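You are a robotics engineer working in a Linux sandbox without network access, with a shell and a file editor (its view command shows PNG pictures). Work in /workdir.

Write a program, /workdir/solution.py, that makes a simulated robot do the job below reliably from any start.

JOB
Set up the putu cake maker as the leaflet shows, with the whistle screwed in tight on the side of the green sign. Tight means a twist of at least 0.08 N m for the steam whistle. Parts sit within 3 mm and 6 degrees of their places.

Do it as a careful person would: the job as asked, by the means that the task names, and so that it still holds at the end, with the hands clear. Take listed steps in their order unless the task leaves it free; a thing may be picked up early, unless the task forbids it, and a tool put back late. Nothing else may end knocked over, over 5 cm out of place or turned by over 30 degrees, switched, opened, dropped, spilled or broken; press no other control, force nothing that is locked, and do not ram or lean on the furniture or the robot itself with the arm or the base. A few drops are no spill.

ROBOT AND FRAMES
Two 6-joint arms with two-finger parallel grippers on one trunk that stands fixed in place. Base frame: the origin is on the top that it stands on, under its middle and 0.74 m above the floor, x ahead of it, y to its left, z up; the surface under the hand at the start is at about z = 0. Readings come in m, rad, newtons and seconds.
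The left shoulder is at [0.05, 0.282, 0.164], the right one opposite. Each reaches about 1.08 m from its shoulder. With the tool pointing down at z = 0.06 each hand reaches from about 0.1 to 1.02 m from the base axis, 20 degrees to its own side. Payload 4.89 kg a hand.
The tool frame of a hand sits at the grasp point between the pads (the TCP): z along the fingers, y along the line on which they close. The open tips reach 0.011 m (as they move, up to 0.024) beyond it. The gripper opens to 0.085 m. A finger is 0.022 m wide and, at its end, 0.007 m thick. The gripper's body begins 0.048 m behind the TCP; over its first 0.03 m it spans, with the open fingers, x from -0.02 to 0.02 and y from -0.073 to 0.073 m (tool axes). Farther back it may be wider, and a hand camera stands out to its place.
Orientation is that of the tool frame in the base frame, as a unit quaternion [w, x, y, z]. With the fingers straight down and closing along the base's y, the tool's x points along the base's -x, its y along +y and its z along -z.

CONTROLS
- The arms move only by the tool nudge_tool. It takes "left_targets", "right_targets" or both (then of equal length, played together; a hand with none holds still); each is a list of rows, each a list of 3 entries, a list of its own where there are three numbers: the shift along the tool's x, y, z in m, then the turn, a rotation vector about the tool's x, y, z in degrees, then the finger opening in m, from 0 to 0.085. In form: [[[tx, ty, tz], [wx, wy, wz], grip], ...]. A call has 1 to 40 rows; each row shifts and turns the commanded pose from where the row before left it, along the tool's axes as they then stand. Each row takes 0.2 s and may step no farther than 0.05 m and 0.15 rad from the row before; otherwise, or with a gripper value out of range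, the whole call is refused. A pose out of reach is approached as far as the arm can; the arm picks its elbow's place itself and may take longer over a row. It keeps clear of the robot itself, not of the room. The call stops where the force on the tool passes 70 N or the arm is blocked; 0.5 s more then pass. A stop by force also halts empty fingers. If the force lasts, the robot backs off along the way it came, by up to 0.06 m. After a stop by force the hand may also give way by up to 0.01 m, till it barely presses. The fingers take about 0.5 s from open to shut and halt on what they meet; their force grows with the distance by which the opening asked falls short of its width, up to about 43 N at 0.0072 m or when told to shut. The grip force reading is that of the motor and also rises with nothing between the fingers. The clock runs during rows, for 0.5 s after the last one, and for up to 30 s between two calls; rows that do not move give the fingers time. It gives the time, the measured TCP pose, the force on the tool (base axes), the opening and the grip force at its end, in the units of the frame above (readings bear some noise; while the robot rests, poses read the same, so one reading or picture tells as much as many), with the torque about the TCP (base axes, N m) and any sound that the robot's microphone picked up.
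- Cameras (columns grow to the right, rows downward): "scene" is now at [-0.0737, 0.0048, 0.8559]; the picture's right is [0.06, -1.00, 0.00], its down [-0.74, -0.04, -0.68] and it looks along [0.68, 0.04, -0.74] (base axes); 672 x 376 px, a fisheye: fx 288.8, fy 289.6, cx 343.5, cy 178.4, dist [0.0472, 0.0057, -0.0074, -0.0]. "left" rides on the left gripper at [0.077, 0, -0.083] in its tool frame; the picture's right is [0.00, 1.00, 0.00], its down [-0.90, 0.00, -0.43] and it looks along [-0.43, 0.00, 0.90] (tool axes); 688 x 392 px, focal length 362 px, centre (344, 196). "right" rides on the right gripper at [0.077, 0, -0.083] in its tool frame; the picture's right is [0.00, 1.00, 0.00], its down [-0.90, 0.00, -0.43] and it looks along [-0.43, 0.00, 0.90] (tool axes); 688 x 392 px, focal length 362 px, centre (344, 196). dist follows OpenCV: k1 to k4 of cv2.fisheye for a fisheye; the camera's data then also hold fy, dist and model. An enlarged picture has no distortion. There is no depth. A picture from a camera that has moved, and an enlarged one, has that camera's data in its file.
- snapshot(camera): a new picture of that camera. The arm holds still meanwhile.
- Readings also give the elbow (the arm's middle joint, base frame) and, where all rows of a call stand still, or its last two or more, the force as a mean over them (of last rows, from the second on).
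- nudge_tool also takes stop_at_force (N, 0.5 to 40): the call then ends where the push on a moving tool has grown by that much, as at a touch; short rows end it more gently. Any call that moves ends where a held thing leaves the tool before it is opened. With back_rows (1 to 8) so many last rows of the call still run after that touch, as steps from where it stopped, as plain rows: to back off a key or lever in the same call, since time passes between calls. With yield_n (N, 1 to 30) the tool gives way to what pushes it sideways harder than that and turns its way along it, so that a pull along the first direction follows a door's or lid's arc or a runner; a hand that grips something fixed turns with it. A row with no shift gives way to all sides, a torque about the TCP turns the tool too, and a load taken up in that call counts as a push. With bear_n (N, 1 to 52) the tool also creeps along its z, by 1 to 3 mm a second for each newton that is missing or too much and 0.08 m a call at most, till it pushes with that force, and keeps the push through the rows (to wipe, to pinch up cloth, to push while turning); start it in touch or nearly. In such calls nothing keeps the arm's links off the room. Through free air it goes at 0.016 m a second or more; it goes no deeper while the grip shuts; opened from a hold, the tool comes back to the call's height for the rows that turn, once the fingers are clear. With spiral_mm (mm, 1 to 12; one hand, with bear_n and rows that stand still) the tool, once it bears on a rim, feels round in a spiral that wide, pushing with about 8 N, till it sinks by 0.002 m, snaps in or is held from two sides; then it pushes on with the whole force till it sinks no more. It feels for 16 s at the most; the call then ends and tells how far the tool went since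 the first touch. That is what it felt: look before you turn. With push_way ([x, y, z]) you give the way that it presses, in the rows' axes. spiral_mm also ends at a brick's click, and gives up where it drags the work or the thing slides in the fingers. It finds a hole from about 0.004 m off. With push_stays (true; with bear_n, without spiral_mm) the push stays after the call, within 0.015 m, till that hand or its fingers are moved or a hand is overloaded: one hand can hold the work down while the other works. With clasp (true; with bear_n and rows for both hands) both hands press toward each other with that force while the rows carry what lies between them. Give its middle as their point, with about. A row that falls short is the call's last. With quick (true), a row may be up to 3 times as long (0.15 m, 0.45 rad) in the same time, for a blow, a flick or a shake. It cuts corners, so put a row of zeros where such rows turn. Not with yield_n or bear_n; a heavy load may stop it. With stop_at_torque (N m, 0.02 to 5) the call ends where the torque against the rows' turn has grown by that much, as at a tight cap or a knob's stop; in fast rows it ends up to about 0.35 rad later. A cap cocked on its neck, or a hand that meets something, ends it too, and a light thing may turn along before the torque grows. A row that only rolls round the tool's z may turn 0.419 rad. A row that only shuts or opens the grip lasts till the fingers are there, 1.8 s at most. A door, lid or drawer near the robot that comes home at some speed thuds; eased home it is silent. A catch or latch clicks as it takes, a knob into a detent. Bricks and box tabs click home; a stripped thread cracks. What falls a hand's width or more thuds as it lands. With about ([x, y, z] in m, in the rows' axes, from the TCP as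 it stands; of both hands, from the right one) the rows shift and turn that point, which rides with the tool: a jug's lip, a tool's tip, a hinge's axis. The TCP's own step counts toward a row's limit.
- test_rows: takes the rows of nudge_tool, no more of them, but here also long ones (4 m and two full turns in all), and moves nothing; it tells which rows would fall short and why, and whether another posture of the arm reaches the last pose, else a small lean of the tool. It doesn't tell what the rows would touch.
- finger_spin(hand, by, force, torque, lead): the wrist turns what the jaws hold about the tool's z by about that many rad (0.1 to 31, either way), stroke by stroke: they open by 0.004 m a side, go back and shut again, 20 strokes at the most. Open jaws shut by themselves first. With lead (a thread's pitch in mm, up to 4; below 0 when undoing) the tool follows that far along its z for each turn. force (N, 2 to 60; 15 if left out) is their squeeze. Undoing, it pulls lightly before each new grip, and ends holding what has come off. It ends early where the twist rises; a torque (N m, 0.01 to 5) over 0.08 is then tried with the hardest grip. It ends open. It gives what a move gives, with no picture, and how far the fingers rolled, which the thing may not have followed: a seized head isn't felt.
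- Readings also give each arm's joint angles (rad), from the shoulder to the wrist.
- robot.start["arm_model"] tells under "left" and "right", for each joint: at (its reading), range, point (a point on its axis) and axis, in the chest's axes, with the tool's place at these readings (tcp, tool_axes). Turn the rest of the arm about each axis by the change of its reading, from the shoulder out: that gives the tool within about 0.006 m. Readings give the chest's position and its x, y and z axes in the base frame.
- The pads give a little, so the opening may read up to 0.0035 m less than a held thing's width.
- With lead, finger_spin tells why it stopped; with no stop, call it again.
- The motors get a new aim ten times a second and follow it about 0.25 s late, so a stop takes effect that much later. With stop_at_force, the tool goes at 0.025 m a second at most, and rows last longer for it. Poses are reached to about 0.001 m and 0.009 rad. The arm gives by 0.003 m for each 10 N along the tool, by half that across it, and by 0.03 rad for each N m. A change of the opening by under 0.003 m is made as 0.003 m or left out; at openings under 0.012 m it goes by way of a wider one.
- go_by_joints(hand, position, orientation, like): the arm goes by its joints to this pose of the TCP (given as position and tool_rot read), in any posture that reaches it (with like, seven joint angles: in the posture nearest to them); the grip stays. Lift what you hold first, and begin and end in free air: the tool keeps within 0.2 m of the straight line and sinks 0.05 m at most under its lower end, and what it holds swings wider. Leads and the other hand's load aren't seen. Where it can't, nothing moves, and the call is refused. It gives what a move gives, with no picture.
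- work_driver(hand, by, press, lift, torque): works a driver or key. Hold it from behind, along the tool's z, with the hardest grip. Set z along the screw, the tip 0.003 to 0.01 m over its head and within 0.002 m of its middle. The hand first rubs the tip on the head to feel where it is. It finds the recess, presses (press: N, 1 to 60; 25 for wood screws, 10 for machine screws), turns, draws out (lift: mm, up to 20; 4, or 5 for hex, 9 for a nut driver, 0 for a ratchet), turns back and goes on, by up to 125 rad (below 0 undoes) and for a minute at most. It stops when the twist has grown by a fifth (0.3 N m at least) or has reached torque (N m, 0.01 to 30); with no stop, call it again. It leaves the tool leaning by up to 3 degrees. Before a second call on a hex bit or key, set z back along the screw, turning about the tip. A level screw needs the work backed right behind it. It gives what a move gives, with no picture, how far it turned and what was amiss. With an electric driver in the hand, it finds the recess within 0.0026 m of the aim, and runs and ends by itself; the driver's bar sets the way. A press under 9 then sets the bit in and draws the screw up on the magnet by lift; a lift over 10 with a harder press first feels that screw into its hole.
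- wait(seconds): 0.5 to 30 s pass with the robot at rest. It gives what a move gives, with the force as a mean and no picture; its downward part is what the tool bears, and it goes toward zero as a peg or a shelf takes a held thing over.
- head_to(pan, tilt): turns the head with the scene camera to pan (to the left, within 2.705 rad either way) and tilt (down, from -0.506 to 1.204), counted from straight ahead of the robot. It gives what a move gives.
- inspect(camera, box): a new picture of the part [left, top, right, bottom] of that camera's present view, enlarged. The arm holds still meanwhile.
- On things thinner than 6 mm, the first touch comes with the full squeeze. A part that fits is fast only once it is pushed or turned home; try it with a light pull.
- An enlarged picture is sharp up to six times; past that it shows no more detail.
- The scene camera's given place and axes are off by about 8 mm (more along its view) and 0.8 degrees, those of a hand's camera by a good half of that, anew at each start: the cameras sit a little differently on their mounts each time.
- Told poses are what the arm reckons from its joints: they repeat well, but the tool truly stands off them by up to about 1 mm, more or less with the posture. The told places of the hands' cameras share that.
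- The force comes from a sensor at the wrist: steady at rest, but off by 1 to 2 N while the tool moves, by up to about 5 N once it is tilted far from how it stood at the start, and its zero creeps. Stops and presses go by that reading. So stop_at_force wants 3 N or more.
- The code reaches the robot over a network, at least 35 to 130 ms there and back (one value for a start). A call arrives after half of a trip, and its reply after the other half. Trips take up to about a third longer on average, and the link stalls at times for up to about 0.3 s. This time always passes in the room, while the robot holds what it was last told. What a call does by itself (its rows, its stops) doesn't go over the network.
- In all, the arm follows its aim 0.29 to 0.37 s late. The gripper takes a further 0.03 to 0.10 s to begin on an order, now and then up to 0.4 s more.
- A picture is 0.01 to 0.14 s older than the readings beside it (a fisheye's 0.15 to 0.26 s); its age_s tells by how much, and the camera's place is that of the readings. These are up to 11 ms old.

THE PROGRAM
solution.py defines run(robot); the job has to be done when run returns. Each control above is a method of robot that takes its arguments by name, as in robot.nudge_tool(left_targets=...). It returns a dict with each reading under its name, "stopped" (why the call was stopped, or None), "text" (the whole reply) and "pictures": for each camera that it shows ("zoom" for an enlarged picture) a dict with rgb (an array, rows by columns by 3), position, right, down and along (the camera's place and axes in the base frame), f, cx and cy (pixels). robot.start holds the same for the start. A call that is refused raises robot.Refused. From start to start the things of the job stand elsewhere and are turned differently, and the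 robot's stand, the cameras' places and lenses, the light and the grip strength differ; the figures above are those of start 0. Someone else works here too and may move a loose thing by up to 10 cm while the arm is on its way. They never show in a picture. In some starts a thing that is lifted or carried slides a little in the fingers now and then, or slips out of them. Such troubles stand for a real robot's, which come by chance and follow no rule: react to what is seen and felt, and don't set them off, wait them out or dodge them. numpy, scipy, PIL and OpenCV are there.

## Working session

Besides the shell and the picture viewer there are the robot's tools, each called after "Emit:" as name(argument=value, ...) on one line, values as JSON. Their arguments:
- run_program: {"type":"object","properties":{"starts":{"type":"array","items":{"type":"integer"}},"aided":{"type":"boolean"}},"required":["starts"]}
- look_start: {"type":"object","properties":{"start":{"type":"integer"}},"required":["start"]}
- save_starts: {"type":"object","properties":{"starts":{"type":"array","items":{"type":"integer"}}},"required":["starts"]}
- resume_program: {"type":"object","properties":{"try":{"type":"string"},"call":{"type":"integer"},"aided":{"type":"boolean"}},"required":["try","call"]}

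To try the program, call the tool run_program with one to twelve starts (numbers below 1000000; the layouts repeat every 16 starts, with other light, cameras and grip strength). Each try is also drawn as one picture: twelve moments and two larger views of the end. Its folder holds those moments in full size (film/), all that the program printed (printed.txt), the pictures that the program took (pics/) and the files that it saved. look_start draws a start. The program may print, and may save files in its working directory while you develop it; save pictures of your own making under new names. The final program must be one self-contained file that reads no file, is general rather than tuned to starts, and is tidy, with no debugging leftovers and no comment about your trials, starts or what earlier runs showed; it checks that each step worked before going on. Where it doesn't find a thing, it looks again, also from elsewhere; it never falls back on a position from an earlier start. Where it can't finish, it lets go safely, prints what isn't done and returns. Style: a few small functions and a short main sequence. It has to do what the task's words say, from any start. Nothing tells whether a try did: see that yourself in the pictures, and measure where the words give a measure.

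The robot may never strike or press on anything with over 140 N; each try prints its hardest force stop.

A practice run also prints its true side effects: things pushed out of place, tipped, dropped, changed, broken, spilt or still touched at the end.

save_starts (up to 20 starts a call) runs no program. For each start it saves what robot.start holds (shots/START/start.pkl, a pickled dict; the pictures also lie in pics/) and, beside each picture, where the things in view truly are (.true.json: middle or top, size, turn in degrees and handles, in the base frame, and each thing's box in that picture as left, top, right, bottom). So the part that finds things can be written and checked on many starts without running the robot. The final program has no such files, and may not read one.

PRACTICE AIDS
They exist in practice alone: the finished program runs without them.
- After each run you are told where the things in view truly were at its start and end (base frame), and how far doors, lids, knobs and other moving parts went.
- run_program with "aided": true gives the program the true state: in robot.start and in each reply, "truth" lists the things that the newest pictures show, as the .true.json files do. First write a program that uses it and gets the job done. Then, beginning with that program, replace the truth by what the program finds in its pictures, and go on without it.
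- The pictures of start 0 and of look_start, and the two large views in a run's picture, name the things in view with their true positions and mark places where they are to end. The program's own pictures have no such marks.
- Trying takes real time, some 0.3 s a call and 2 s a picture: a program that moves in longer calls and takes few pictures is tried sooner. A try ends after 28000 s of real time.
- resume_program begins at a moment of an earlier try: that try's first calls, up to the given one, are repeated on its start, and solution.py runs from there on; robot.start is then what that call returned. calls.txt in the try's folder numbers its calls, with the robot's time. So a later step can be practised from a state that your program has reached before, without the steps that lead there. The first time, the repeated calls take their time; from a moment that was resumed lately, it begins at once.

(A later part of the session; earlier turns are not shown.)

```bash
cd /workdir && wc -l src/* && cat build.sh && cat src/a_geometry.py src/b_shapes.py
```

```text
  112 src/a_geometry.py
  281 src/b_shapes.py
  246 src/c_view.py
  152 src/d_arm.py
  137 src/e_bench.py
  151 src/f_survey.py
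  148 src/g_plan.py
  129 src/h_steps.py
  128 src/i_job.py
   24 src/y_run.py
  101 src/z_debug.py
 1609 total
#!/bin/bash
# build.sh [final]
if [ "$1" = final ]; then cat /workdir/src/[a-y]*.py > /workdir/solution.py; else cat /workdir/src/*.py > /workdir/solution.py; fi
python3 -m pyflakes /workdir/solution.py 2>/dev/null; python3 -c "import ast;ast.parse(open('/workdir/solution.py').read())"; wc -l /workdir/solution.py
"""Sets up the putu cake maker: lid, whistle, four nozzles, four strainers, four moulds.

Things are found by fitting the outlines of their known shapes to the hand cameras' pictures.
Lengths are in m, except in the drawings of the shapes, which are in mm. Poses are 4 x 4 matrices.
"""
from contextlib import suppress
from copy import copy
from dataclasses import dataclass
from functools import cached_property, lru_cache, partial
from heapq import heapify, heappop, heappush
from itertools import chain, islice, product

import cv2
import numpy as np
from scipy.spatial import ConvexHull
from scipy.spatial.transform import Rotation

MM, DEG = 0.001, np.pi / 180
X, Y, Z = np.eye(3)
norm, inverse = np.linalg.norm, np.linalg.inv


class Trouble(Exception):
    """A step didn't work."""


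class Defeat(Exception):
    """The job can't be finished."""


# ---------------------------------------------------------------- geometry

def unit(v):
    return np.asarray(v, float) / max(norm(v), 1e-12)


def pose(at=(0, 0, 0), turn=(0, 0, 0)):
    """The pose with this place and this rotation vector."""
    T = np.eye(4)
    T[:3, :3], T[:3, 3] = cv2.Rodrigues(np.array(turn, float))[0], at
    return T


def spins(count):
    """Equal turns about z, all the way round."""
    return np.array([pose(turn=2 * np.pi * k / count * Z) for k in range(count)])


def carried(T, points):
    return np.asarray(points) @ T[:3, :3].T + T[:3, 3]


def shifted(T, by):
    return pose(by) @ T


def turned(T, turn, about):
    """T after a turn (a rotation vector in the base frame) about a point."""
    return pose(about, turn) @ pose(-np.asarray(about)) @ T


def turn_of(T):
    return Rotation.from_matrix(T[..., :3, :3]).as_rotvec()


def apart(A, B):
    """The distance and the angle between poses."""
    return norm(A[..., :3, 3] - B[..., :3, 3], axis=-1), norm(turn_of(inverse(A) @ B), axis=-1)


def angle(a, b):
    return np.arccos(np.clip(unit(a) @ unit(b), -1, 1))


def lean(a, b):
    """The shortest turn that takes direction a to direction b."""
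    axis = np.cross(a, b)
    return (unit(axis) if norm(axis) > 1e-9 else X) * angle(a, b)


def level(bearing):
    return np.array([np.cos(bearing), np.sin(bearing), 0])


def heading(v):
    return np.arctan2(v[..., 1], v[..., 0])


def grid(*axes):
    return np.stack(np.meshgrid(*axes, indexing="ij"), -1).reshape(-1, len(axes)).astype(float)


def nearest_on_rays(eye, points, places):
    """For each ray from a point to the eye and each place: how far along it and how far off the place lies."""
    rays = (eye - points) / norm(eye - points, axis=1, keepdims=True)
    offsets = places - points[:, None]
    along = np.clip((offsets * rays[:, None]).sum(-1), 0, norm(eye - points, axis=1, keepdims=True))
    return along, norm(offsets - along[..., None] * rays[:, None], axis=-1)


def by_cost(costs, surcharge):
    """Yields the index and the whole cost of each option, cheapest first.

    Surcharges are worked out only as far as needed."""
    queue = [(cost, k, False) for k, cost in enumerate(costs) if cost < np.inf]
    heapify(queue)
    while queue:
        cost, k, final = heappop(queue)
        if final:
            yield k, cost
        elif (more := surcharge(k)) < np.inf:
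            heappush(queue, (cost + more, k, True))


# ---------------------------------------------------------------- shapes

def line(a, b, spacing):
    """An edge, drawn in mm: points on a straight line, and the stretch of the line that each stands for."""
    a, b = np.asarray(a, float), np.asarray(b, float)
    count = max(1, round(norm(b - a) / spacing))
    return (a + np.outer((np.arange(count) + 0.5) / count, b - a)) * MM, np.tile(b - a, (count, 1)) * MM / count


def ring(radius, z, x=0, y=0):
    """An edge, drawn in mm: points on a level circle, and the stretch of the circle that each stands for."""
    out = np.array([level(a) for a in np.linspace(0, 2 * np.pi, int(10 + 1.8 * radius), endpoint=False)])
    return (radius * out + [x, y, z]) * MM, np.cross(Z, out) * 2 * np.pi * radius * MM / len(out)


def rings(*pairs):
    return [ring(radius, z) for radius, z in pairs]


def loop(corners, spacing):
    return [line(a, b, spacing) for a, b in zip(corners, np.roll(corners, 1, 0))]


def rectangle(xs, ys, z, spacing):
    return loop(grid(xs, ys, [z])[[0, 1, 3, 2]], spacing)


class Block:
    """A convex solid, given by its corners (mm)."""

    def __init__(self, corners, spacing=12):
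        corners = np.array(corners, float)
        self.planes = np.unique(ConvexHull(corners * MM).equations.round(7), axis=0)
        points = MM * grid(*[np.linspace(a, b, int((b - a) / spacing) + 2)
                             for a, b in zip(corners.min(0), corners.max(0))])
        self.skin = np.r_[corners * MM, points[np.abs(self.distance(points)) < 0.15 * spacing * MM]]

    def heights(self, points):
        return points @ self.planes[:, :3].T + self.planes[:, 3]

    def distance(self, points):
        return self.heights(points).max(-1)

    def hides(self, eye, points):
        near, far = self.heights(eye) + 0.3 * MM, self.heights(points) + 0.3 * MM
        crossing = near / np.where(near == far, 1e-9, near - far)
        enters = np.where(near > 0, np.where(far < 0, crossing, 1), 0).max(1)
        return enters < np.where((near <= 0) & (far > 0), crossing, 1).min(1)

    def flanks(self, eye):
        return []


class Box(Block):
    """A block with square corners, given by its ranges in x, y and z (mm)."""

    def __init__(self, xs, ys, zs, spacing=12):
        super().__init__(grid(xs, ys, zs), spacing)

    def distance(self, points):
        heights = self.heights(points)
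        return norm(np.maximum(heights, 0), axis=-1) + np.minimum(heights.max(-1), 0)


class Turned:
    """A round solid, given by the (radius, height) corners of its section (mm)."""
    CELL, PAD = 0.25, 8

    def __init__(self, *section):
        section = np.array(section, float)
        self.walls = list(zip(section, np.roll(section, -1, 0)))
        self.skin = np.concatenate([ring(r, z)[0][::2] for r, z in section])
        self.middle = (section[:, 1].min() + section[:, 1].max()) / 2 * MM * Z
        self.radius = norm(self.skin - self.middle, axis=1).max()
        self.origin = np.array([0, section[:, 1].min() - self.PAD])
        cells = np.round((section - self.origin) / self.CELL).astype(np.int32)
        solid = np.zeros(cells.max(0)[::-1] + int(self.PAD / self.CELL), np.uint8)
        cv2.fillPoly(solid, [cells], 1)
        outside, inside = (cv2.distanceTransform(m, cv2.DIST_L2, 0) for m in (1 - solid, solid))
        self.table = outside - np.maximum(inside - 1, 0)

    def distance(self, points):
        flat = np.stack([np.hypot(points[..., 0], points[..., 1]), points[..., 2]], -1)
        cell = (flat / MM - self.origin) / self.CELL
        near = np.clip(np.round(cell), 0, np.array(self.table.shape[::-1]) - 1).astype(int)
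        beyond = np.maximum(norm(cell - near, axis=-1) - 1, 0)
        return (self.table[near[..., 1], near[..., 0]] + beyond) * self.CELL * MM

    def hides(self, eye, points):
        along, off = nearest_on_rays(eye, points, self.middle[None])
        hidden = off[:, 0] < self.radius
        starts, along = points[hidden], along[hidden]
        first = np.maximum(along - self.radius, 0.8 * MM)
        steps = first + (along + self.radius - first) * np.linspace(0, 1, 24) ** 1.5
        rays = (eye - starts) / norm(eye - starts, axis=1, keepdims=True)
        hidden[hidden] = self.distance(starts[:, None] + steps[..., None] * rays[:, None]).min(1) < -0.1 * MM
        return hidden

    def flanks(self, eye):
        """The straight lines along which the walls turn away from the eye."""
        lines = []
        for (r0, z0), (r1, z1) in self.walls:
            if z1 - z0 > 4 and r0 > 0:
                cosine = (r0 + (r1 - r0) * (eye[2] / MM - z0) / (z1 - z0)) / max(norm(eye[:2]) / MM, 1e-6)
                for side in (-1, 1) if abs(cosine) < 1 else ():
                    out = level(heading(eye) + side * np.arccos(cosine))
                    lines.append(line(r0 * out + z0 * Z, r1 * out + z1 * Z, 2))
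        return lines


class Rods:
    """Rods with round ends, each given by two points and a radius (m), as chains of balls."""

    def __init__(self, *rods):
        chains = [np.linspace([*a, r], [*b, r], int(1.5 * norm(np.subtract(a, b)) / r) + 2) for a, b, r in rods]
        self.centres, self.radii = np.concatenate(chains)[:, :3], np.concatenate(chains)[:, 3]

    @property
    def skin(self):
        return np.concatenate([self.centres + np.outer(self.radii, way) for way in (X, Y, Z, -X, -Y, -Z)])

    def distance(self, points):
        return (norm(points[..., None, :] - self.centres, axis=-1) - self.radii).min(-1)

    def hides(self, eye, points):
        return (nearest_on_rays(eye, points, self.centres)[1] < self.radii).any(1)


class Moved:
    """A solid, shifted (m)."""

    def __init__(self, solid, by):
        self.solid, self.by, self.skin = solid, by, solid.skin + by

    def distance(self, points):
        return self.solid.distance(points - self.by)

    def hides(self, eye, points):
        return self.solid.hides(eye - self.by, points - self.by)

    def flanks(self, eye):
        return [(points + self.by, along) for points, along in self.solid.flanks(eye - self.by)]


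# Tints are ranges of the logarithm of red over blue.
BLUE, GREY, BAMBOO, BRASS, MIXED = (-4, -0.25), (-0.25, 0.28), (0.2, 0.95), (0.55, 4), (-4, 4)


class Shape:
    """Solids, the edges on them that show in a picture, and their tint."""

    def __init__(self, name, solids, edges=(), tint=GREY):
        self.name, self.solids, self.edges, self.tint = name, solids, list(edges), tint
        self.skin = np.concatenate([solid.skin for solid in solids])
        self.middle = (self.skin.min(0) + self.skin.max(0)) / 2
        self.radius = norm(self.skin - self.middle, axis=1).max()
        self.core = self.middle + 0.85 * (np.random.default_rng(0).choice(self.skin, 40) - self.middle)


@dataclass(eq=False)
class Thing:
    """A shape at a pose. The score tells how well it fitted the pictures."""
    shape: Shape
    pose: np.ndarray
    score: float = 0.0

    @property
    def middle(self):
        return carried(self.pose, self.shape.middle)

    @property
    def axis(self):
        return self.pose[:3, 2]

    @property
    def skin(self):
        return carried(self.pose, self.shape.skin)

    def local(self, points):
        return (points - self.pose[:3, 3]) @ self.pose[:3, :3]

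    def distance(self, points):
        local = self.local(points)
        return np.min([solid.distance(local) for solid in self.shape.solids], 0)

    def hides(self, eye, points):
        hidden = nearest_on_rays(eye, points, self.middle[None])[1][:, 0] < self.shape.radius + MM
        if hidden.any():
            eye, points = self.local(eye), self.local(points[hidden])
            hidden[hidden] = np.any([solid.hides(eye, points) for solid in self.shape.solids], 0)
        return hidden

    def outline(self, eye):
        """Points on the edges that face the eye, and their stretches."""
        edges = self.shape.edges + [f for solid in self.shape.solids for f in solid.flanks(self.local(eye))]
        points, along = (np.concatenate(column) for column in zip(*edges))
        points, along = carried(self.pose, points), along @ self.pose[:3, :3].T
        seen = ~self.hides(eye, points)
        return points[seen], along[seen]


def lathed(name, tint, section, edges):
    return Shape(name, [Turned(*section)], rings(*edges), tint)


# The lid's origin is the middle of its top face and the boiler's the middle of its rim.
# The whistle's hole and the green sign are on their side of -y. The other origins lie at the foot.
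HOLES, WHISTLE_HOLE, KNOB = (-106, -44, 44, 106), -40, 4
LID = Shape("lid", [Box((-137, 137), (-57, 57), (-3, 0)), Box((-131, 131), (-51, 51), (-13, -3)),
                    Moved(Turned((0, 0), (11, 0), (11, 19), (8, 22), (0, 22)), KNOB * MM * Y)],
            rectangle((-137, 137), (-57, 57), 0, 7) + [ring(8, 0, x) for x in HOLES]
            + [ring(5, 0, 0, WHISTLE_HOLE), ring(11, 0, 0, KNOB), ring(11, 19, 0, KNOB)])
BOILER = Shape("boiler", [solid for s in (-1, 1) for solid in (
    Box((-135, 135), (52 * s, 55 * s), (-75, 0)), Box((132 * s, 135 * s), (-55, 55), (-75, 0)),
    Box((135 * s, 153 * s), (-25, 25), (-26, -14)))] + [Box((-135, 135), (-55, 55), (-75, -72), 30)],
    rectangle((-135, 135), (-55, 55), 0, 10) + rectangle((-132, 132), (-52, 52), 0, 10)
    + rectangle((-135, 135), (-55, 55), -72, 14) + [line((x, y, -70), (x, y, -4), 10)
                                                    for x, y in grid((-135, 135), (-55, 55))])
NOZZLE = lathed("nozzle", GREY,
                [(0, 0), (5.5, 0), (7.5, 2), (7.5, 14), (14, 14), (14, 17), (22.5, 28.5), (22.5, 39),
                 (21.5, 39), (19.5, 37), (19.5, 28), (0, 28)],
                [(5.5, 0), (7.5, 2), (14, 14), (22.5, 28.5), (22.5, 39), (19.5, 37), (19.5, 28), (5, 28)])
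STRAINER = lathed("strainer", BRASS, [(0, 0), (18.5, 0), (18.5, 2), (13.5, 2), (13.5, 20), (11.5, 22), (0, 22)],
                  [(12, 0), (18.5, 0), (18.5, 2), (13.5, 2), (13.5, 20), (11.5, 22)])
MOULD = lathed("mould", BAMBOO, [(14, 0), (18.4, 0), (19, 0.6), (19, 59.4), (18.4, 60), (14, 60)],
               [(14, 0), (19, 0.6), (19, 59.4), (14, 60)])
WHISTLE = lathed("whistle", BRASS,
                 [(0, 0), (4.5, 0), (4.5, 9), (8, 9), (8, 39), (8.5, 39), (9.5, 40), (9.5, 54), (8.5, 55),
                  (8, 55), (8, 57), (6, 59), (0, 59)],
                 [(4.5, 0), (8, 9), (9.5, 40), (9.5, 54), (8, 57), (6, 59), (4, 59)])
PLATE = Box((-430, 430), (-170, 170), (0, 12), 40)
BOARD = Shape("board", [PLATE, Box((-221, -189), (-131, 131), (0, 28)), Box((294, 326), (-56, -24), (0, 28))],
              rectangle((-430, 430), (-170, 170), 12, 30) + rectangle((-221, -189), (-131, 131), 28, 12)
              + rectangle((294, 326), (-56, -24), 28, 8) + [ring(8.5, 28, -205, y) for y in (-114, -38, 38, 114)], BLUE)
LEAFLET = Shape("leaflet", [Block([(x, y, z) for x in (-210, 210) for y, z in ((-97, 0), (68, 266), (97, 0))], 40)],
                loop(np.array([(-210, -97, 0), (210, -97, 0), (210, 68, 266), (-210, 68, 266)]), 14))
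TABLE = Thing(Shape("table", [Box((-100, 740), (-760, 620), (-100, 0), 400)]), pose())
MAST = Thing(Shape("mast", [Rods((0 * Z, 0.9 * Z, 0.04)), Box((-50, 85), (-35, 35), (0, 110), 30)]), pose())
PARTS = WHISTLE, NOZZLE, STRAINER, MOULD
RESTS = {LID: (0,), WHISTLE: (0, 87), NOZZLE: (0, 61), STRAINER: (0, 75), MOULD: (0, 90)}
TILTS = {WHISTLE: (0, 87), NOZZLE: (0, 22, 42, 61, 180), STRAINER: (0, 35, 75, 180), MOULD: (0, 90)}


def assembled(seats):
    """The shape of the closed boiler with parts in these seats, in the lid's frame."""
    solids, edges = LID.solids + [Moved(solid, -3 * MM * Z) for solid in BOILER.solids], list(LID.edges)
    for seat in seats:
        solids += [Moved(solid, seat.place) for solid in seat.shape.solids]
        edges += [(points + seat.place, along) for points, along in seat.shape.edges]
    return Shape("maker", solids, edges, MIXED)


def tip(opening):
    """How far the finger tips reach beyond the TCP."""
    return np.sqrt((57.5 * MM) ** 2 - (opening / 2 - 5.5 * MM) ** 2) - 33 * MM


def on_fingers(opening, *drawings):
    """Each drawing on both fingers. It is drawn with y outward from the pad's face and z from its tip."""
    return [np.add(points, [0, opening / 2 / MM, tip(opening) / MM]) * [1, s, 1] for points in drawings for s in (-1, 1)]


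def pads(opening):
    corners = [(s * x, y, z) for s in (-1, 1) for y in (0, 6.7) for x, z in ((8, 0), (11, -3), (11, -37.4))]
    edges = [[(10.9, y, -36), (10.9, y, -6)] for y in (0, 1.55, 6.65)] + [
        [(-10.9, 0, -36), (-10.9, 0, -6)], [(10, 2, -2), (10, 6, -2)], [(10.9, 0.5, -37.4), (10.9, 6, -37.4)],
        [(-7, 0, -0.1), (7, 0, -0.1)], [(-9, 0, -37.4), (9, 0, -37.4)], [(-2, 1.55, -37.4), (9, 1.55, -37.4)]]
    return Shape("pads", [Block(c, 5) for c in on_fingers(opening, corners)],
                 [line(a, b, 1) for a, b in on_fingers(opening, *edges)])


@lru_cache(maxsize=None)
def hand(opening):
    """The gripper and its camera, in the tool frame."""
    back = [(x, y, z) for x in (-8, 8) for y, z in ((6, -7), (11, -7), (15, -13), (18, -40), (6, -40))]
    links = [(x, y, z) for x in (-20, 20) for y, z in ((1, -39), (17, -37), (32, -47), (32, -60), (1, -60))]
    return Shape("hand", pads(opening).solids + [Block(c, 8) for c in on_fingers(opening, back, links)]
                 + [Box((-20, 20), (-70, 70), (-100, -48)), Box((-38, 38), (-38, 38), (-150, -78), 20),
                    Box((38, 104), (-28, 28), (-130, -72), 15)])
```

```bash
cd /workdir && cat src/c_view.py src/d_arm.py
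```

```text
# ---------------------------------------------------------------- pictures

def sample(image, pixels):
    """The image's values between its pixels; zero outside of it."""
    at = np.ascontiguousarray(pixels, np.float32).reshape(len(pixels), -1, 2)
    return cv2.remap(image, at, None, cv2.INTER_LINEAR).reshape(pixels.shape[:-1] + image.shape[2:])


def edginess(slopes, across):
    """How steeply the colours change in this direction, and how much that is like an edge (0 to 1)."""
    (xx, xy, yy), (nx, ny) = np.moveaxis(slopes, -1, 0), np.moveaxis(across, -1, 0)
    steep, faint = np.maximum(xx * nx * nx + 2 * xy * nx * ny + yy * ny * ny, 0), 3.0
    return np.sqrt(steep), np.maximum(4 * steep - 3 * (xx + yy), 0) / (xx + yy + faint ** 2)


class View:
    """A picture, the pose of the camera that took it, and the things that may stand in its way."""
    BEARINGS = np.arange(12) * np.pi / 12

    def __init__(self, rgb, camera, f, centre, covers=(), known=()):
        self.rgb, self.camera, self.f, self.centre = rgb, camera, f, np.array(centre)
        self.eye, self.size, self.covers, self.known = camera[:3, 3], np.array(rgb.shape[1::-1]), list(covers), known
        smooth = cv2.GaussianBlur(rgb.astype(np.float32), (0, 0), 0.7)
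        dx, dy = (cv2.Sobel(smooth, -1, *order, scale=1 / 8) for order in ((1, 0), (0, 1)))
        self.warmth = np.log((smooth[..., 0] + 8) / (smooth[..., 2] + 8))
        self.glare = smooth[..., 0] > 248
        self.slopes = np.dstack([(dx * dx).mean(2), (dx * dy).mean(2), (dy * dy).mean(2)])
        for thing in known:
            points, along = thing.outline(self.eye)
            ends = np.stack([self.pixels(points + s * along) for s in (-0.5, 0.5)], 1)[self.shows(points)]
            cv2.polylines(self.slopes, np.int32(ends.round()), False, 0, int(2 + 3 * MM * self.scale(thing.middle)))

    def among(self, things):
        view = copy(self)
        view.covers = self.covers + list(things)
        return view

    def besides(self, things):
        """The view without the edges that these things account for."""
        return View(self.rgb, self.camera, self.f, self.centre, self.covers + things, things)

    def reduced(self, factor):
        factor = min(factor, 1)
        rgb = cv2.resize(self.rgb, None, fx=factor, fy=factor, interpolation=cv2.INTER_AREA)
        return View(rgb, self.camera, self.f * factor, (self.centre + 0.5) * factor - 0.5, self.covers, self.known)

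    def pixels(self, points):
        local = (points - self.eye) @ self.camera[:3, :3]
        return self.centre + self.f * local[..., :2] / np.maximum(local[..., 2:], 1e-3)

    def on_level(self, pixels, height):
        """The points at this height that these pixels show."""
        rays = np.insert((pixels - self.centre) / self.f, 2, 1, -1) @ self.camera[:3, :3].T
        return self.eye + rays * (height - self.eye[2]) / np.minimum(rays[..., 2:], -1e-3)

    def scale(self, point):
        """Pixels per m at this point."""
        return self.f / max((point - self.eye) @ self.camera[:3, 2], 0.05)

    def shows(self, points, but=None):
        at = self.pixels(points)
        shown = ((at > 2) & (at < self.size - 3)).all(1)
        nearer = points + 3 * MM * (self.eye - points) / norm(self.eye - points, axis=1, keepdims=True)
        for cover in self.covers:
            if cover.shape is not but:
                shown[shown] = ~cover.hides(self.eye, nearer[shown])
        return shown

    def colours(self, points):
        return sample(self.rgb, self.pixels(points)).astype(float)

    def across(self, points, along):
        """The direction across each edge, in the picture."""
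        step = self.pixels(points + 0.1 * along) - self.pixels(points)
        return step[:, ::-1] * [-1, 1] / np.maximum(norm(step, axis=1, keepdims=True), 1e-9)

    def outline(self, thing):
        """The points of the thing's outline that show, the directions across it, and how nearly that is enough."""
        points, along = thing.outline(self.eye)
        shown, lengths = self.shows(points), norm(along, axis=1)
        enough = min(lengths[shown].sum() / np.clip(0.4 * lengths.sum(), 0.01, 0.22), 1)
        return points[shown], self.across(points[shown], along[shown]), enough

    def nearest_edges(self, points, across, reach):
        """For each point, how many pixels off the picture's edge lies, and how clear that edge is."""
        steps = np.linspace(-1, 1, 2 * int(min(1.5 * reach + 2, 24)) + 1) * (1.5 * reach + 2)
        at = self.pixels(points)[:, None] + steps[:, None] * across[:, None]
        steep, clear = edginess(sample(self.slopes, at), across[:, None])
        before, here, after = steep[:, :-2], steep[:, 1:-1], steep[:, 2:]
        clear = clear[:, 1:-1] * ((here > before) & (here >= after))
        off = steps[1:-1] + (steps[1] - steps[0]) * np.clip(
            (after - before) / np.maximum(4 * here - 2 * before - 2 * after, 1e-9), -0.5, 0.5)
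        best = np.arange(len(points)), (clear * np.sqrt(here) * np.exp(-(off / reach) ** 2)).argmax(1)
        return off[best], clear[best]

    @cached_property
    def edge_maps(self):
        """For each of the bearings, where edges lie across it."""
        return np.float32([edginess(self.slopes, np.float32(level(a)[:2]))[1] for a in self.BEARINGS])

    @cached_property
    def wide_edge_maps(self):
        wide = np.array([cv2.GaussianBlur(cv2.dilate(m, np.ones((2, 2))), (3, 3), 0) for m in self.edge_maps])
        wide[:, [0, -1]] = wide[:, :, [0, -1]] = 0
        return wide

    def tinted(self, tint):
        """Where the picture has this tint, or is too bright to tell."""
        return np.float32((self.warmth > tint[0]) & (self.warmth < tint[1]) | self.glare)

    def cells(self, points, shifts):
        """The row and the column in which each point lies after each shift."""
        x, y, z = (np.float32(shifts @ axis)[:, None] + np.float32((points - self.eye) @ axis)
                   for axis in self.camera[:3, :3].T)
        z = np.float32(self.f) / np.maximum(z, 0.01)
        u, v = (np.clip(a * z + np.float32(c + 1), 0, int(n) - 1).astype(np.int32)
                for a, c, n in zip((x, y), self.centre, self.size))
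        return v, u

    def matches(self, thing, shifts):
        """Roughly how well the thing's outline and tint fit, for each of these shifts."""
        points, along = thing.outline(self.eye)
        points, along = (a[np.linspace(0, len(a) - 1, 80).astype(int)] for a in (points, along))
        maps = np.round(heading(self.across(points, along)) / self.BEARINGS[1]).astype(int) % len(self.BEARINGS)
        tinted = self.tinted(thing.shape.tint)[self.cells(carried(thing.pose, thing.shape.core[:16]), shifts)]
        return self.wide_edge_maps[(maps, *self.cells(points, shifts))].mean(1) * np.minimum(tinted.mean(1) / 0.6, 1)

    def ground(self, pixels):
        """The points just above the board, or the lid, that these pixels show."""
        points = self.on_level(pixels, 13 * MM)
        for lid in [thing for thing in self.known if LID.solids[0] in thing.shape.solids]:
            above = self.on_level(pixels, lid.pose[2, 3] + MM)
            points = np.where(LID.solids[0].distance(lid.local(above))[:, None] < 10 * MM, above, points)
        return points

    def strange_places(self):
        """Places on the table where strong edges run all ways, as around a small part. The clearest comes first."""
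        columns, lines = (np.arange(1, n, 3) for n in self.size)
        ground = self.ground(grid(columns, lines))
        plain = self.shows(ground, but=BOARD) & (TABLE.distance(ground * [1, 1, 0]) < MM)
        plain = cv2.resize(np.uint8(plain).reshape(len(columns), -1).T, self.size, interpolation=cv2.INTER_NEAREST)
        strong = np.minimum((self.slopes[..., 0] + self.slopes[..., 2]) / 12 ** 2, 1) * cv2.erode(plain, np.ones((7, 7)))
        blur = 12 * MM * self.scale(self.on_level(self.centre, 0))
        near = np.array([cv2.GaussianBlur(m * strong, (0, 0), blur) for m in self.edge_maps])
        mixed = np.sqrt(near * np.roll(near, len(near) // 2, 0)).mean(0)
        peaks = np.argwhere((mixed == cv2.dilate(mixed, np.ones((int(4 * blur),) * 2))) & (mixed > 0.022))
        return self.ground(np.float64(peaks[np.argsort(-mixed[tuple(peaks.T)]), ::-1]))


def rated(views, thing):
    """The thing, scored by the share of its outline that lies on edges, in the direction where that is least.

    It scores less if little of it is in view, or if it has the wrong tint."""
    found, whole, tinted, most = np.zeros(1), 5, [np.zeros(1)], 0
    for view in views:
        points, across, enough = view.outline(thing)
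        core = carried(thing.pose, thing.shape.core)
        if len(points) > 7:
            width = max(1.0, 0.3 * MM * view.scale(thing.middle))
            off, clear = view.nearest_edges(points, across, width)
            weights = np.cos(heading(across)[:, None] - View.BEARINGS) ** 2
            found, whole = found + clear * np.exp(-(off / width) ** 2 / 2) @ weights, whole + weights.sum(0)
            most = max(most, enough)
            tinted.append(sample(view.tinted(thing.shape.tint), view.pixels(core))[view.shows(core)])
    score = np.min(found / whole) * most * min(1, np.concatenate(tinted).mean() / 0.45)
    return Thing(thing.shape, thing.pose, score)


def refine(views, thing, reach, shift, turn, rounds=8):
    """The thing, moved till its outline lies on the pictures' edges.

    Edges are taken from as far as reach at first. The pose is expected to be off by about shift and turn."""
    moved, stiffness = np.zeros(6), 1 / np.square(np.r_[shift * np.ones(3), turn * np.ones(3)])
    for k in range(rounds):
        A, b = np.diag(stiffness), -moved * stiffness
        for view in views:
            points, across, _ = view.outline(thing)
            if len(points) > 7:
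                first = max(reach * view.scale(thing.middle), 1.2)
                width = first * (1.2 / first) ** min(1, k / (rounds - 3))
                off, clear = view.nearest_edges(points, across, width)
                slope = np.stack([((view.pixels(points + 1e-5 * e) - view.pixels(points)) * across).sum(1)
                                  for e in (X, Y, Z)], 1) / 1e-5
                J = np.c_[slope, np.cross(points - thing.middle, slope)]
                weight = clear / (1 + (1.5 * off / width) ** 2) ** 2 / width ** 2
                A, b = A + J.T * weight @ J, b + J.T @ (weight * off)
        step = np.linalg.solve(A, b)
        thing, moved = Thing(thing.shape, shifted(turned(thing.pose, step[3:], thing.middle), step[:3])), moved + step
    return rated(views, thing)


def best(things):
    return max(things, key=lambda thing: thing.score)


def search(views, guesses, shifts, step, shift, turn, tries):
    """The best fit that comes of trying each guess at each of the shifts, which lie a step apart."""
    coarse = [view.reduced(2 / step / view.scale(guesses[0].middle)) for view in views]
    scores = np.array([sum(view.matches(guess, shifts) for view in coarse) for guess in guesses])
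    fits, least = [], 0.6 * scores.max()
    while len(fits) < tries and (not fits or scores.max() > least):
        k, at = np.unravel_index(scores.argmax(), scores.shape)
        scores[k, norm(shifts - shifts[at], axis=1) < 2.5 * step] = 0
        guess = Thing(guesses[k].shape, shifted(guesses[k].pose, shifts[at]))
        fits.append(refine(views, guess, 1.2 * step, shift, turn, 10))
    return best(fits)


def track(views, guesses, shifts, step, shift, turn):
    """The best fit of a thing that is most likely still as first guessed."""
    return best([refine(views, guesses[0], step, shift, turn), search(views, guesses, shifts, step, shift, turn, 3)])


def around(reach, step):
    """Level shifts, as far as this."""
    steps = np.arange(-reach, reach + step / 2, step)
    shifts = grid(steps, steps, [0])
    return shifts[norm(shifts, axis=1) < reach + step / 2]


def polish(view, part):
    """The best fit that comes of jogging the part's pose and refining it again."""
    for _ in range(3):
        jogs = [turned(part.pose, s * 9 * DEG * part.pose[:3, k], part.middle) for k in (0, 1) for s in (-1, 1)]
        jogs += [shifted(part.pose, s * 0.02 * (view.eye - part.middle)) for s in (-1, 1)]
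        better = best(refine([view], Thing(part.shape, jog), 2.5 * MM, 5 * MM, 0.2) for jog in jogs)
        if better.score < part.score + 0.02:
            break
        part = better
    return part


def identify(view, place, shapes=PARTS, reach=0.04):
    """The small part that best fits the picture near this place on the ground, however it stands or lies."""
    fits, ray = [], (view.eye - place) / (view.eye - place)[2]
    for shape in shapes:
        turns = [spin @ pose(turn=tilt * DEG * Y) for tilt in TILTS[shape]
                 for spin in spins(1 if tilt % 180 == 0 else 16 if tilt < 80 else 40)]
        guesses = [Thing(shape, turn @ pose(-shape.middle)) for turn in turns]
        guesses = [Thing(shape, shifted(g.pose, place - g.skin[:, 2].min() * ray)) for g in guesses]
        upright, other = (search([view], some, around(reach, 2 * MM), 2 * MM, 5 * MM, 0.2, tries)
                          for some, tries in ((guesses[:1], 2), (guesses[1:], 3)))
        fits.append(other if other.score > upright.score + 0.05 else upright)
    return polish(view, best(fits))


# ---------------------------------------------------------------- arms

DOWN, OPEN, SHOULDER = pose(turn=np.pi * Y), 0.085, 0.138


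class Arm:
    """One arm: its readings, its links, its moves and its camera."""

    def __init__(self, robot, side):
        self.robot, self.side, self.sign = robot, side, 1 if side == "left" else -1
        self.base = np.add(robot.start["arm_model"][side]["point"][0], robot.start["chest position"])
        self.home = pose((0.36, 0.286 * self.sign, 0.58), 15 * DEG * Y) @ DOWN
        self.opening, self.load, self.grip = OPEN, None, 0
        self.read(robot.start)
        told = robot.start["pictures"][side]
        camera = pose(told["position"], turn_of(np.c_[told["right"], told["down"], told["along"]]))
        self.mount = inverse(self.tool) @ camera

    def read(self, reply):
        w, *xyz = reply[f"{self.side}_tool_rot"]
        self.tool = pose(reply[f"{self.side}_position"], Rotation.from_quat([*xyz, w]).as_rotvec())
        self.width, self.force = reply[f"{self.side}_grip_width"], np.array(reply[f"{self.side}_ft_force"])
        return reply["stopped"]

    @property
    def held(self):
        return Thing(self.load.shape, self.tool @ self.load.pose)

    def posture(self, tool):
        """The links and the wrist's roll for this pose of the tool; no links if it is out of reach."""
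        along = tool[:3, 2]
        wrist = tool[:3, 3] - 0.242 * along
        out = (wrist - self.base)[:2]
        left = level(heading(out) + self.sign * np.arcsin(0.134 / max(norm(out), 0.134)) + np.pi / 2)
        inward, link = -self.sign * left, unit(np.cross(along, left))
        bend = wrist - 0.1 * link
        span = bend - 0.134 * inward - self.base
        roll = np.arctan2(tool[:3, 1] @ link, -tool[:3, 0] @ link)
        if norm(out) < 0.17 or not 0.2 < norm(span) < 0.805:
            return None, roll
        first = (0.425 ** 2 - 0.392 ** 2 + span @ span) / (2 * norm(span))
        elbow = self.base + first * unit(span) + np.sqrt(0.425 ** 2 - first ** 2) * unit(np.cross(span, left))
        shoulder = self.base + SHOULDER * inward
        return Rods((self.base - 0.1 * Z, self.base, 0.07), (self.base, shoulder, 0.06),
                    (shoulder, elbow + SHOULDER * inward, 0.08), (elbow + SHOULDER * inward, elbow, 0.07),
                    (elbow, self.base + span, 0.055), (self.base + span, bend, 0.053), (bend, wrist, 0.053),
                    (wrist, wrist + 0.08 * along, 0.05)), roll

    def burden(self, tool, opening, load=None):
        """The hand and its load, with the tool at this pose."""
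        return [Thing(hand(round(opening, 3)), tool)] + ([Thing(load.shape, tool @ load.pose)] if load else [])

    def body(self, tool, margin=0):
        """The hand, its load and the links, with the tool at this pose."""
        things, links = self.burden(tool, self.width, self.load), self.posture(tool)[0]
        if links:
            links.radii += margin
            things.append(Thing(Shape("arm", [links]), pose()))
        return things

    def strain(self, tool):
        """How far the tool is out of the range where the arm works with ease."""
        wrist = tool[..., :2, 3] - 0.242 * tool[..., :2, 2]
        return 3 * np.maximum(np.abs(norm(wrist - self.base[:2], axis=-1) - 0.42) - 0.08, 0)

    def stance(self, tool):
        """The tool's place, lean and yaw, with the yaw counted the way round that the wrist can go."""
        tilt, bearing = lean(-Z, tool[:3, 2]), heading(tool[:3, 3] - 0.242 * tool[:3, 2] - self.base)
        yaw, guess = heading(-(pose(turn=-tilt) @ tool)[:3, 0]), bearing - self.posture(tool)[1]
        return np.r_[tool[:3, 3], tilt, guess + (yaw - guess + np.pi) % (2 * np.pi) - np.pi]

    def glide(self, *poses, step=0.04):
        """Poses at short steps along straight lines, from just after the first of these to the last."""
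        stances, path = [self.stance(T) for T in poses], []
        for a, b in zip(stances, stances[1:]):
            change = b - a
            count = int(max(norm(change[:3]) / step, (norm(change[3:6]) + abs(change[6])) / 0.13)) + 1
            path += [pose(s[:3], s[3:6]) @ pose(turn=s[6] * Z) @ DOWN for s in np.linspace(a, b, count + 1)[1:]]
        return path

    def rows(self, path):
        steps = [inverse(a) @ b for a, b in zip([self.tool] + path, path)]
        return [[step[:3, 3].tolist(), (turn_of(step) / DEG).tolist(), float(self.opening)] for step in steps]

    def reaches(self, path):
        sparse = path[::-1][::len(path) // 40 + 1][::-1]
        try:
            reply = self.robot.test_rows(**{f"{self.side}_targets": self.rows(sparse)})
        except self.robot.Refused:
            return False
        return "every row is in reach" in reply["text"]

    def nudge(self, rows, **options):
        return self.read(self.robot.nudge_tool(**{f"{self.side}_targets": rows}, **options))

    def follow(self, path):
        """Runs along the path and comes to rest."""
        rows = self.rows(path + path[-1:])
        for first in range(0, len(rows), 40):
            if stopped := self.nudge(rows[first:first + 40]):
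                raise Trouble(f"the {self.side} arm was stopped: {stopped}")

    def move(self, goal, step=0.04):
        self.follow(self.glide(self.tool, goal, step=step))

    def feel(self, goal, step, force):
        """Moves to the goal, but stops at a touch. Returns why it stopped, if it did."""
        return self.nudge(self.rows(self.glide(self.tool, goal, step=step)), stop_at_force=force)

    def wiggle(self, way):
        """Presses lightly this way and feels round till the load sinks."""
        self.nudge(self.rows([self.tool]), bear_n=8, spiral_mm=3, push_way=(way @ self.tool[:3, :3]).tolist())

    def spin(self):
        """Gives what is between the fingers one turn inward. Returns whether it has come tight."""
        reply = self.robot.finger_spin(hand=self.side, by=2 * np.pi, force=20, torque=0.13, lead=1.5)
        return "torque asked for" in (self.read(reply) or "")

    def set_fingers(self, opening):
        self.opening = min(max(opening, 0), OPEN)
        self.nudge([[[0, 0, 0], [0, 0, 0], float(self.opening)]] * 2)

    def picture(self, about=None, size=None):
        """What the camera sees: all of it, or enlarged to show this much around a point."""
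        camera = self.tool @ self.mount
        if about is None:
            taken = self.robot.snapshot(camera=self.side)["pictures"][self.side]
        else:
            x, y, z = carried(inverse(camera), about)
            frame = np.array([688, 392])
            half = frame / 2 * np.clip(362 * size / z / frame[1], 1 / 6, 1)
            middle = np.clip(frame / 2 + 362 * np.array([x, y]) / z, half, frame - half)
            corners = np.r_[middle - half, middle + half].round().astype(int).tolist()
            taken = self.robot.inspect(camera=self.side, box=corners)["pictures"]["zoom"]
        whole, *rest = self.body(self.tool)
        covers = [Thing(Shape("fingers", whole.shape.solids[:6]), self.tool)] + rest
        return View(taken["rgb"], camera, taken["f"], (taken["cx"] - 0.5, taken["cy"] - 0.5), covers)

    def calibrate(self):
        """Finds where the camera truly sits on its mount, from how it sees the finger pads."""
        self.set_fingers(0.045)
        view = self.picture(carried(self.tool, 12 * MM * Z), 0.075)
        view.covers = []
        across = np.arange(-14, 14, 0.8)
        shifts = grid(across, across, np.arange(-24, 24, 2)) * MM @ view.camera[:3, :3].T
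        seen = search([view], [Thing(pads(self.width), self.tool)], shifts, 0.8 * MM, 12 * MM, 0.01, 6)
        self.set_fingers(OPEN)
        if seen.score < 0.6:
            raise Trouble(f"the {self.side} finger pads don't show clearly")
        self.mount = inverse(seen.pose) @ view.camera
```

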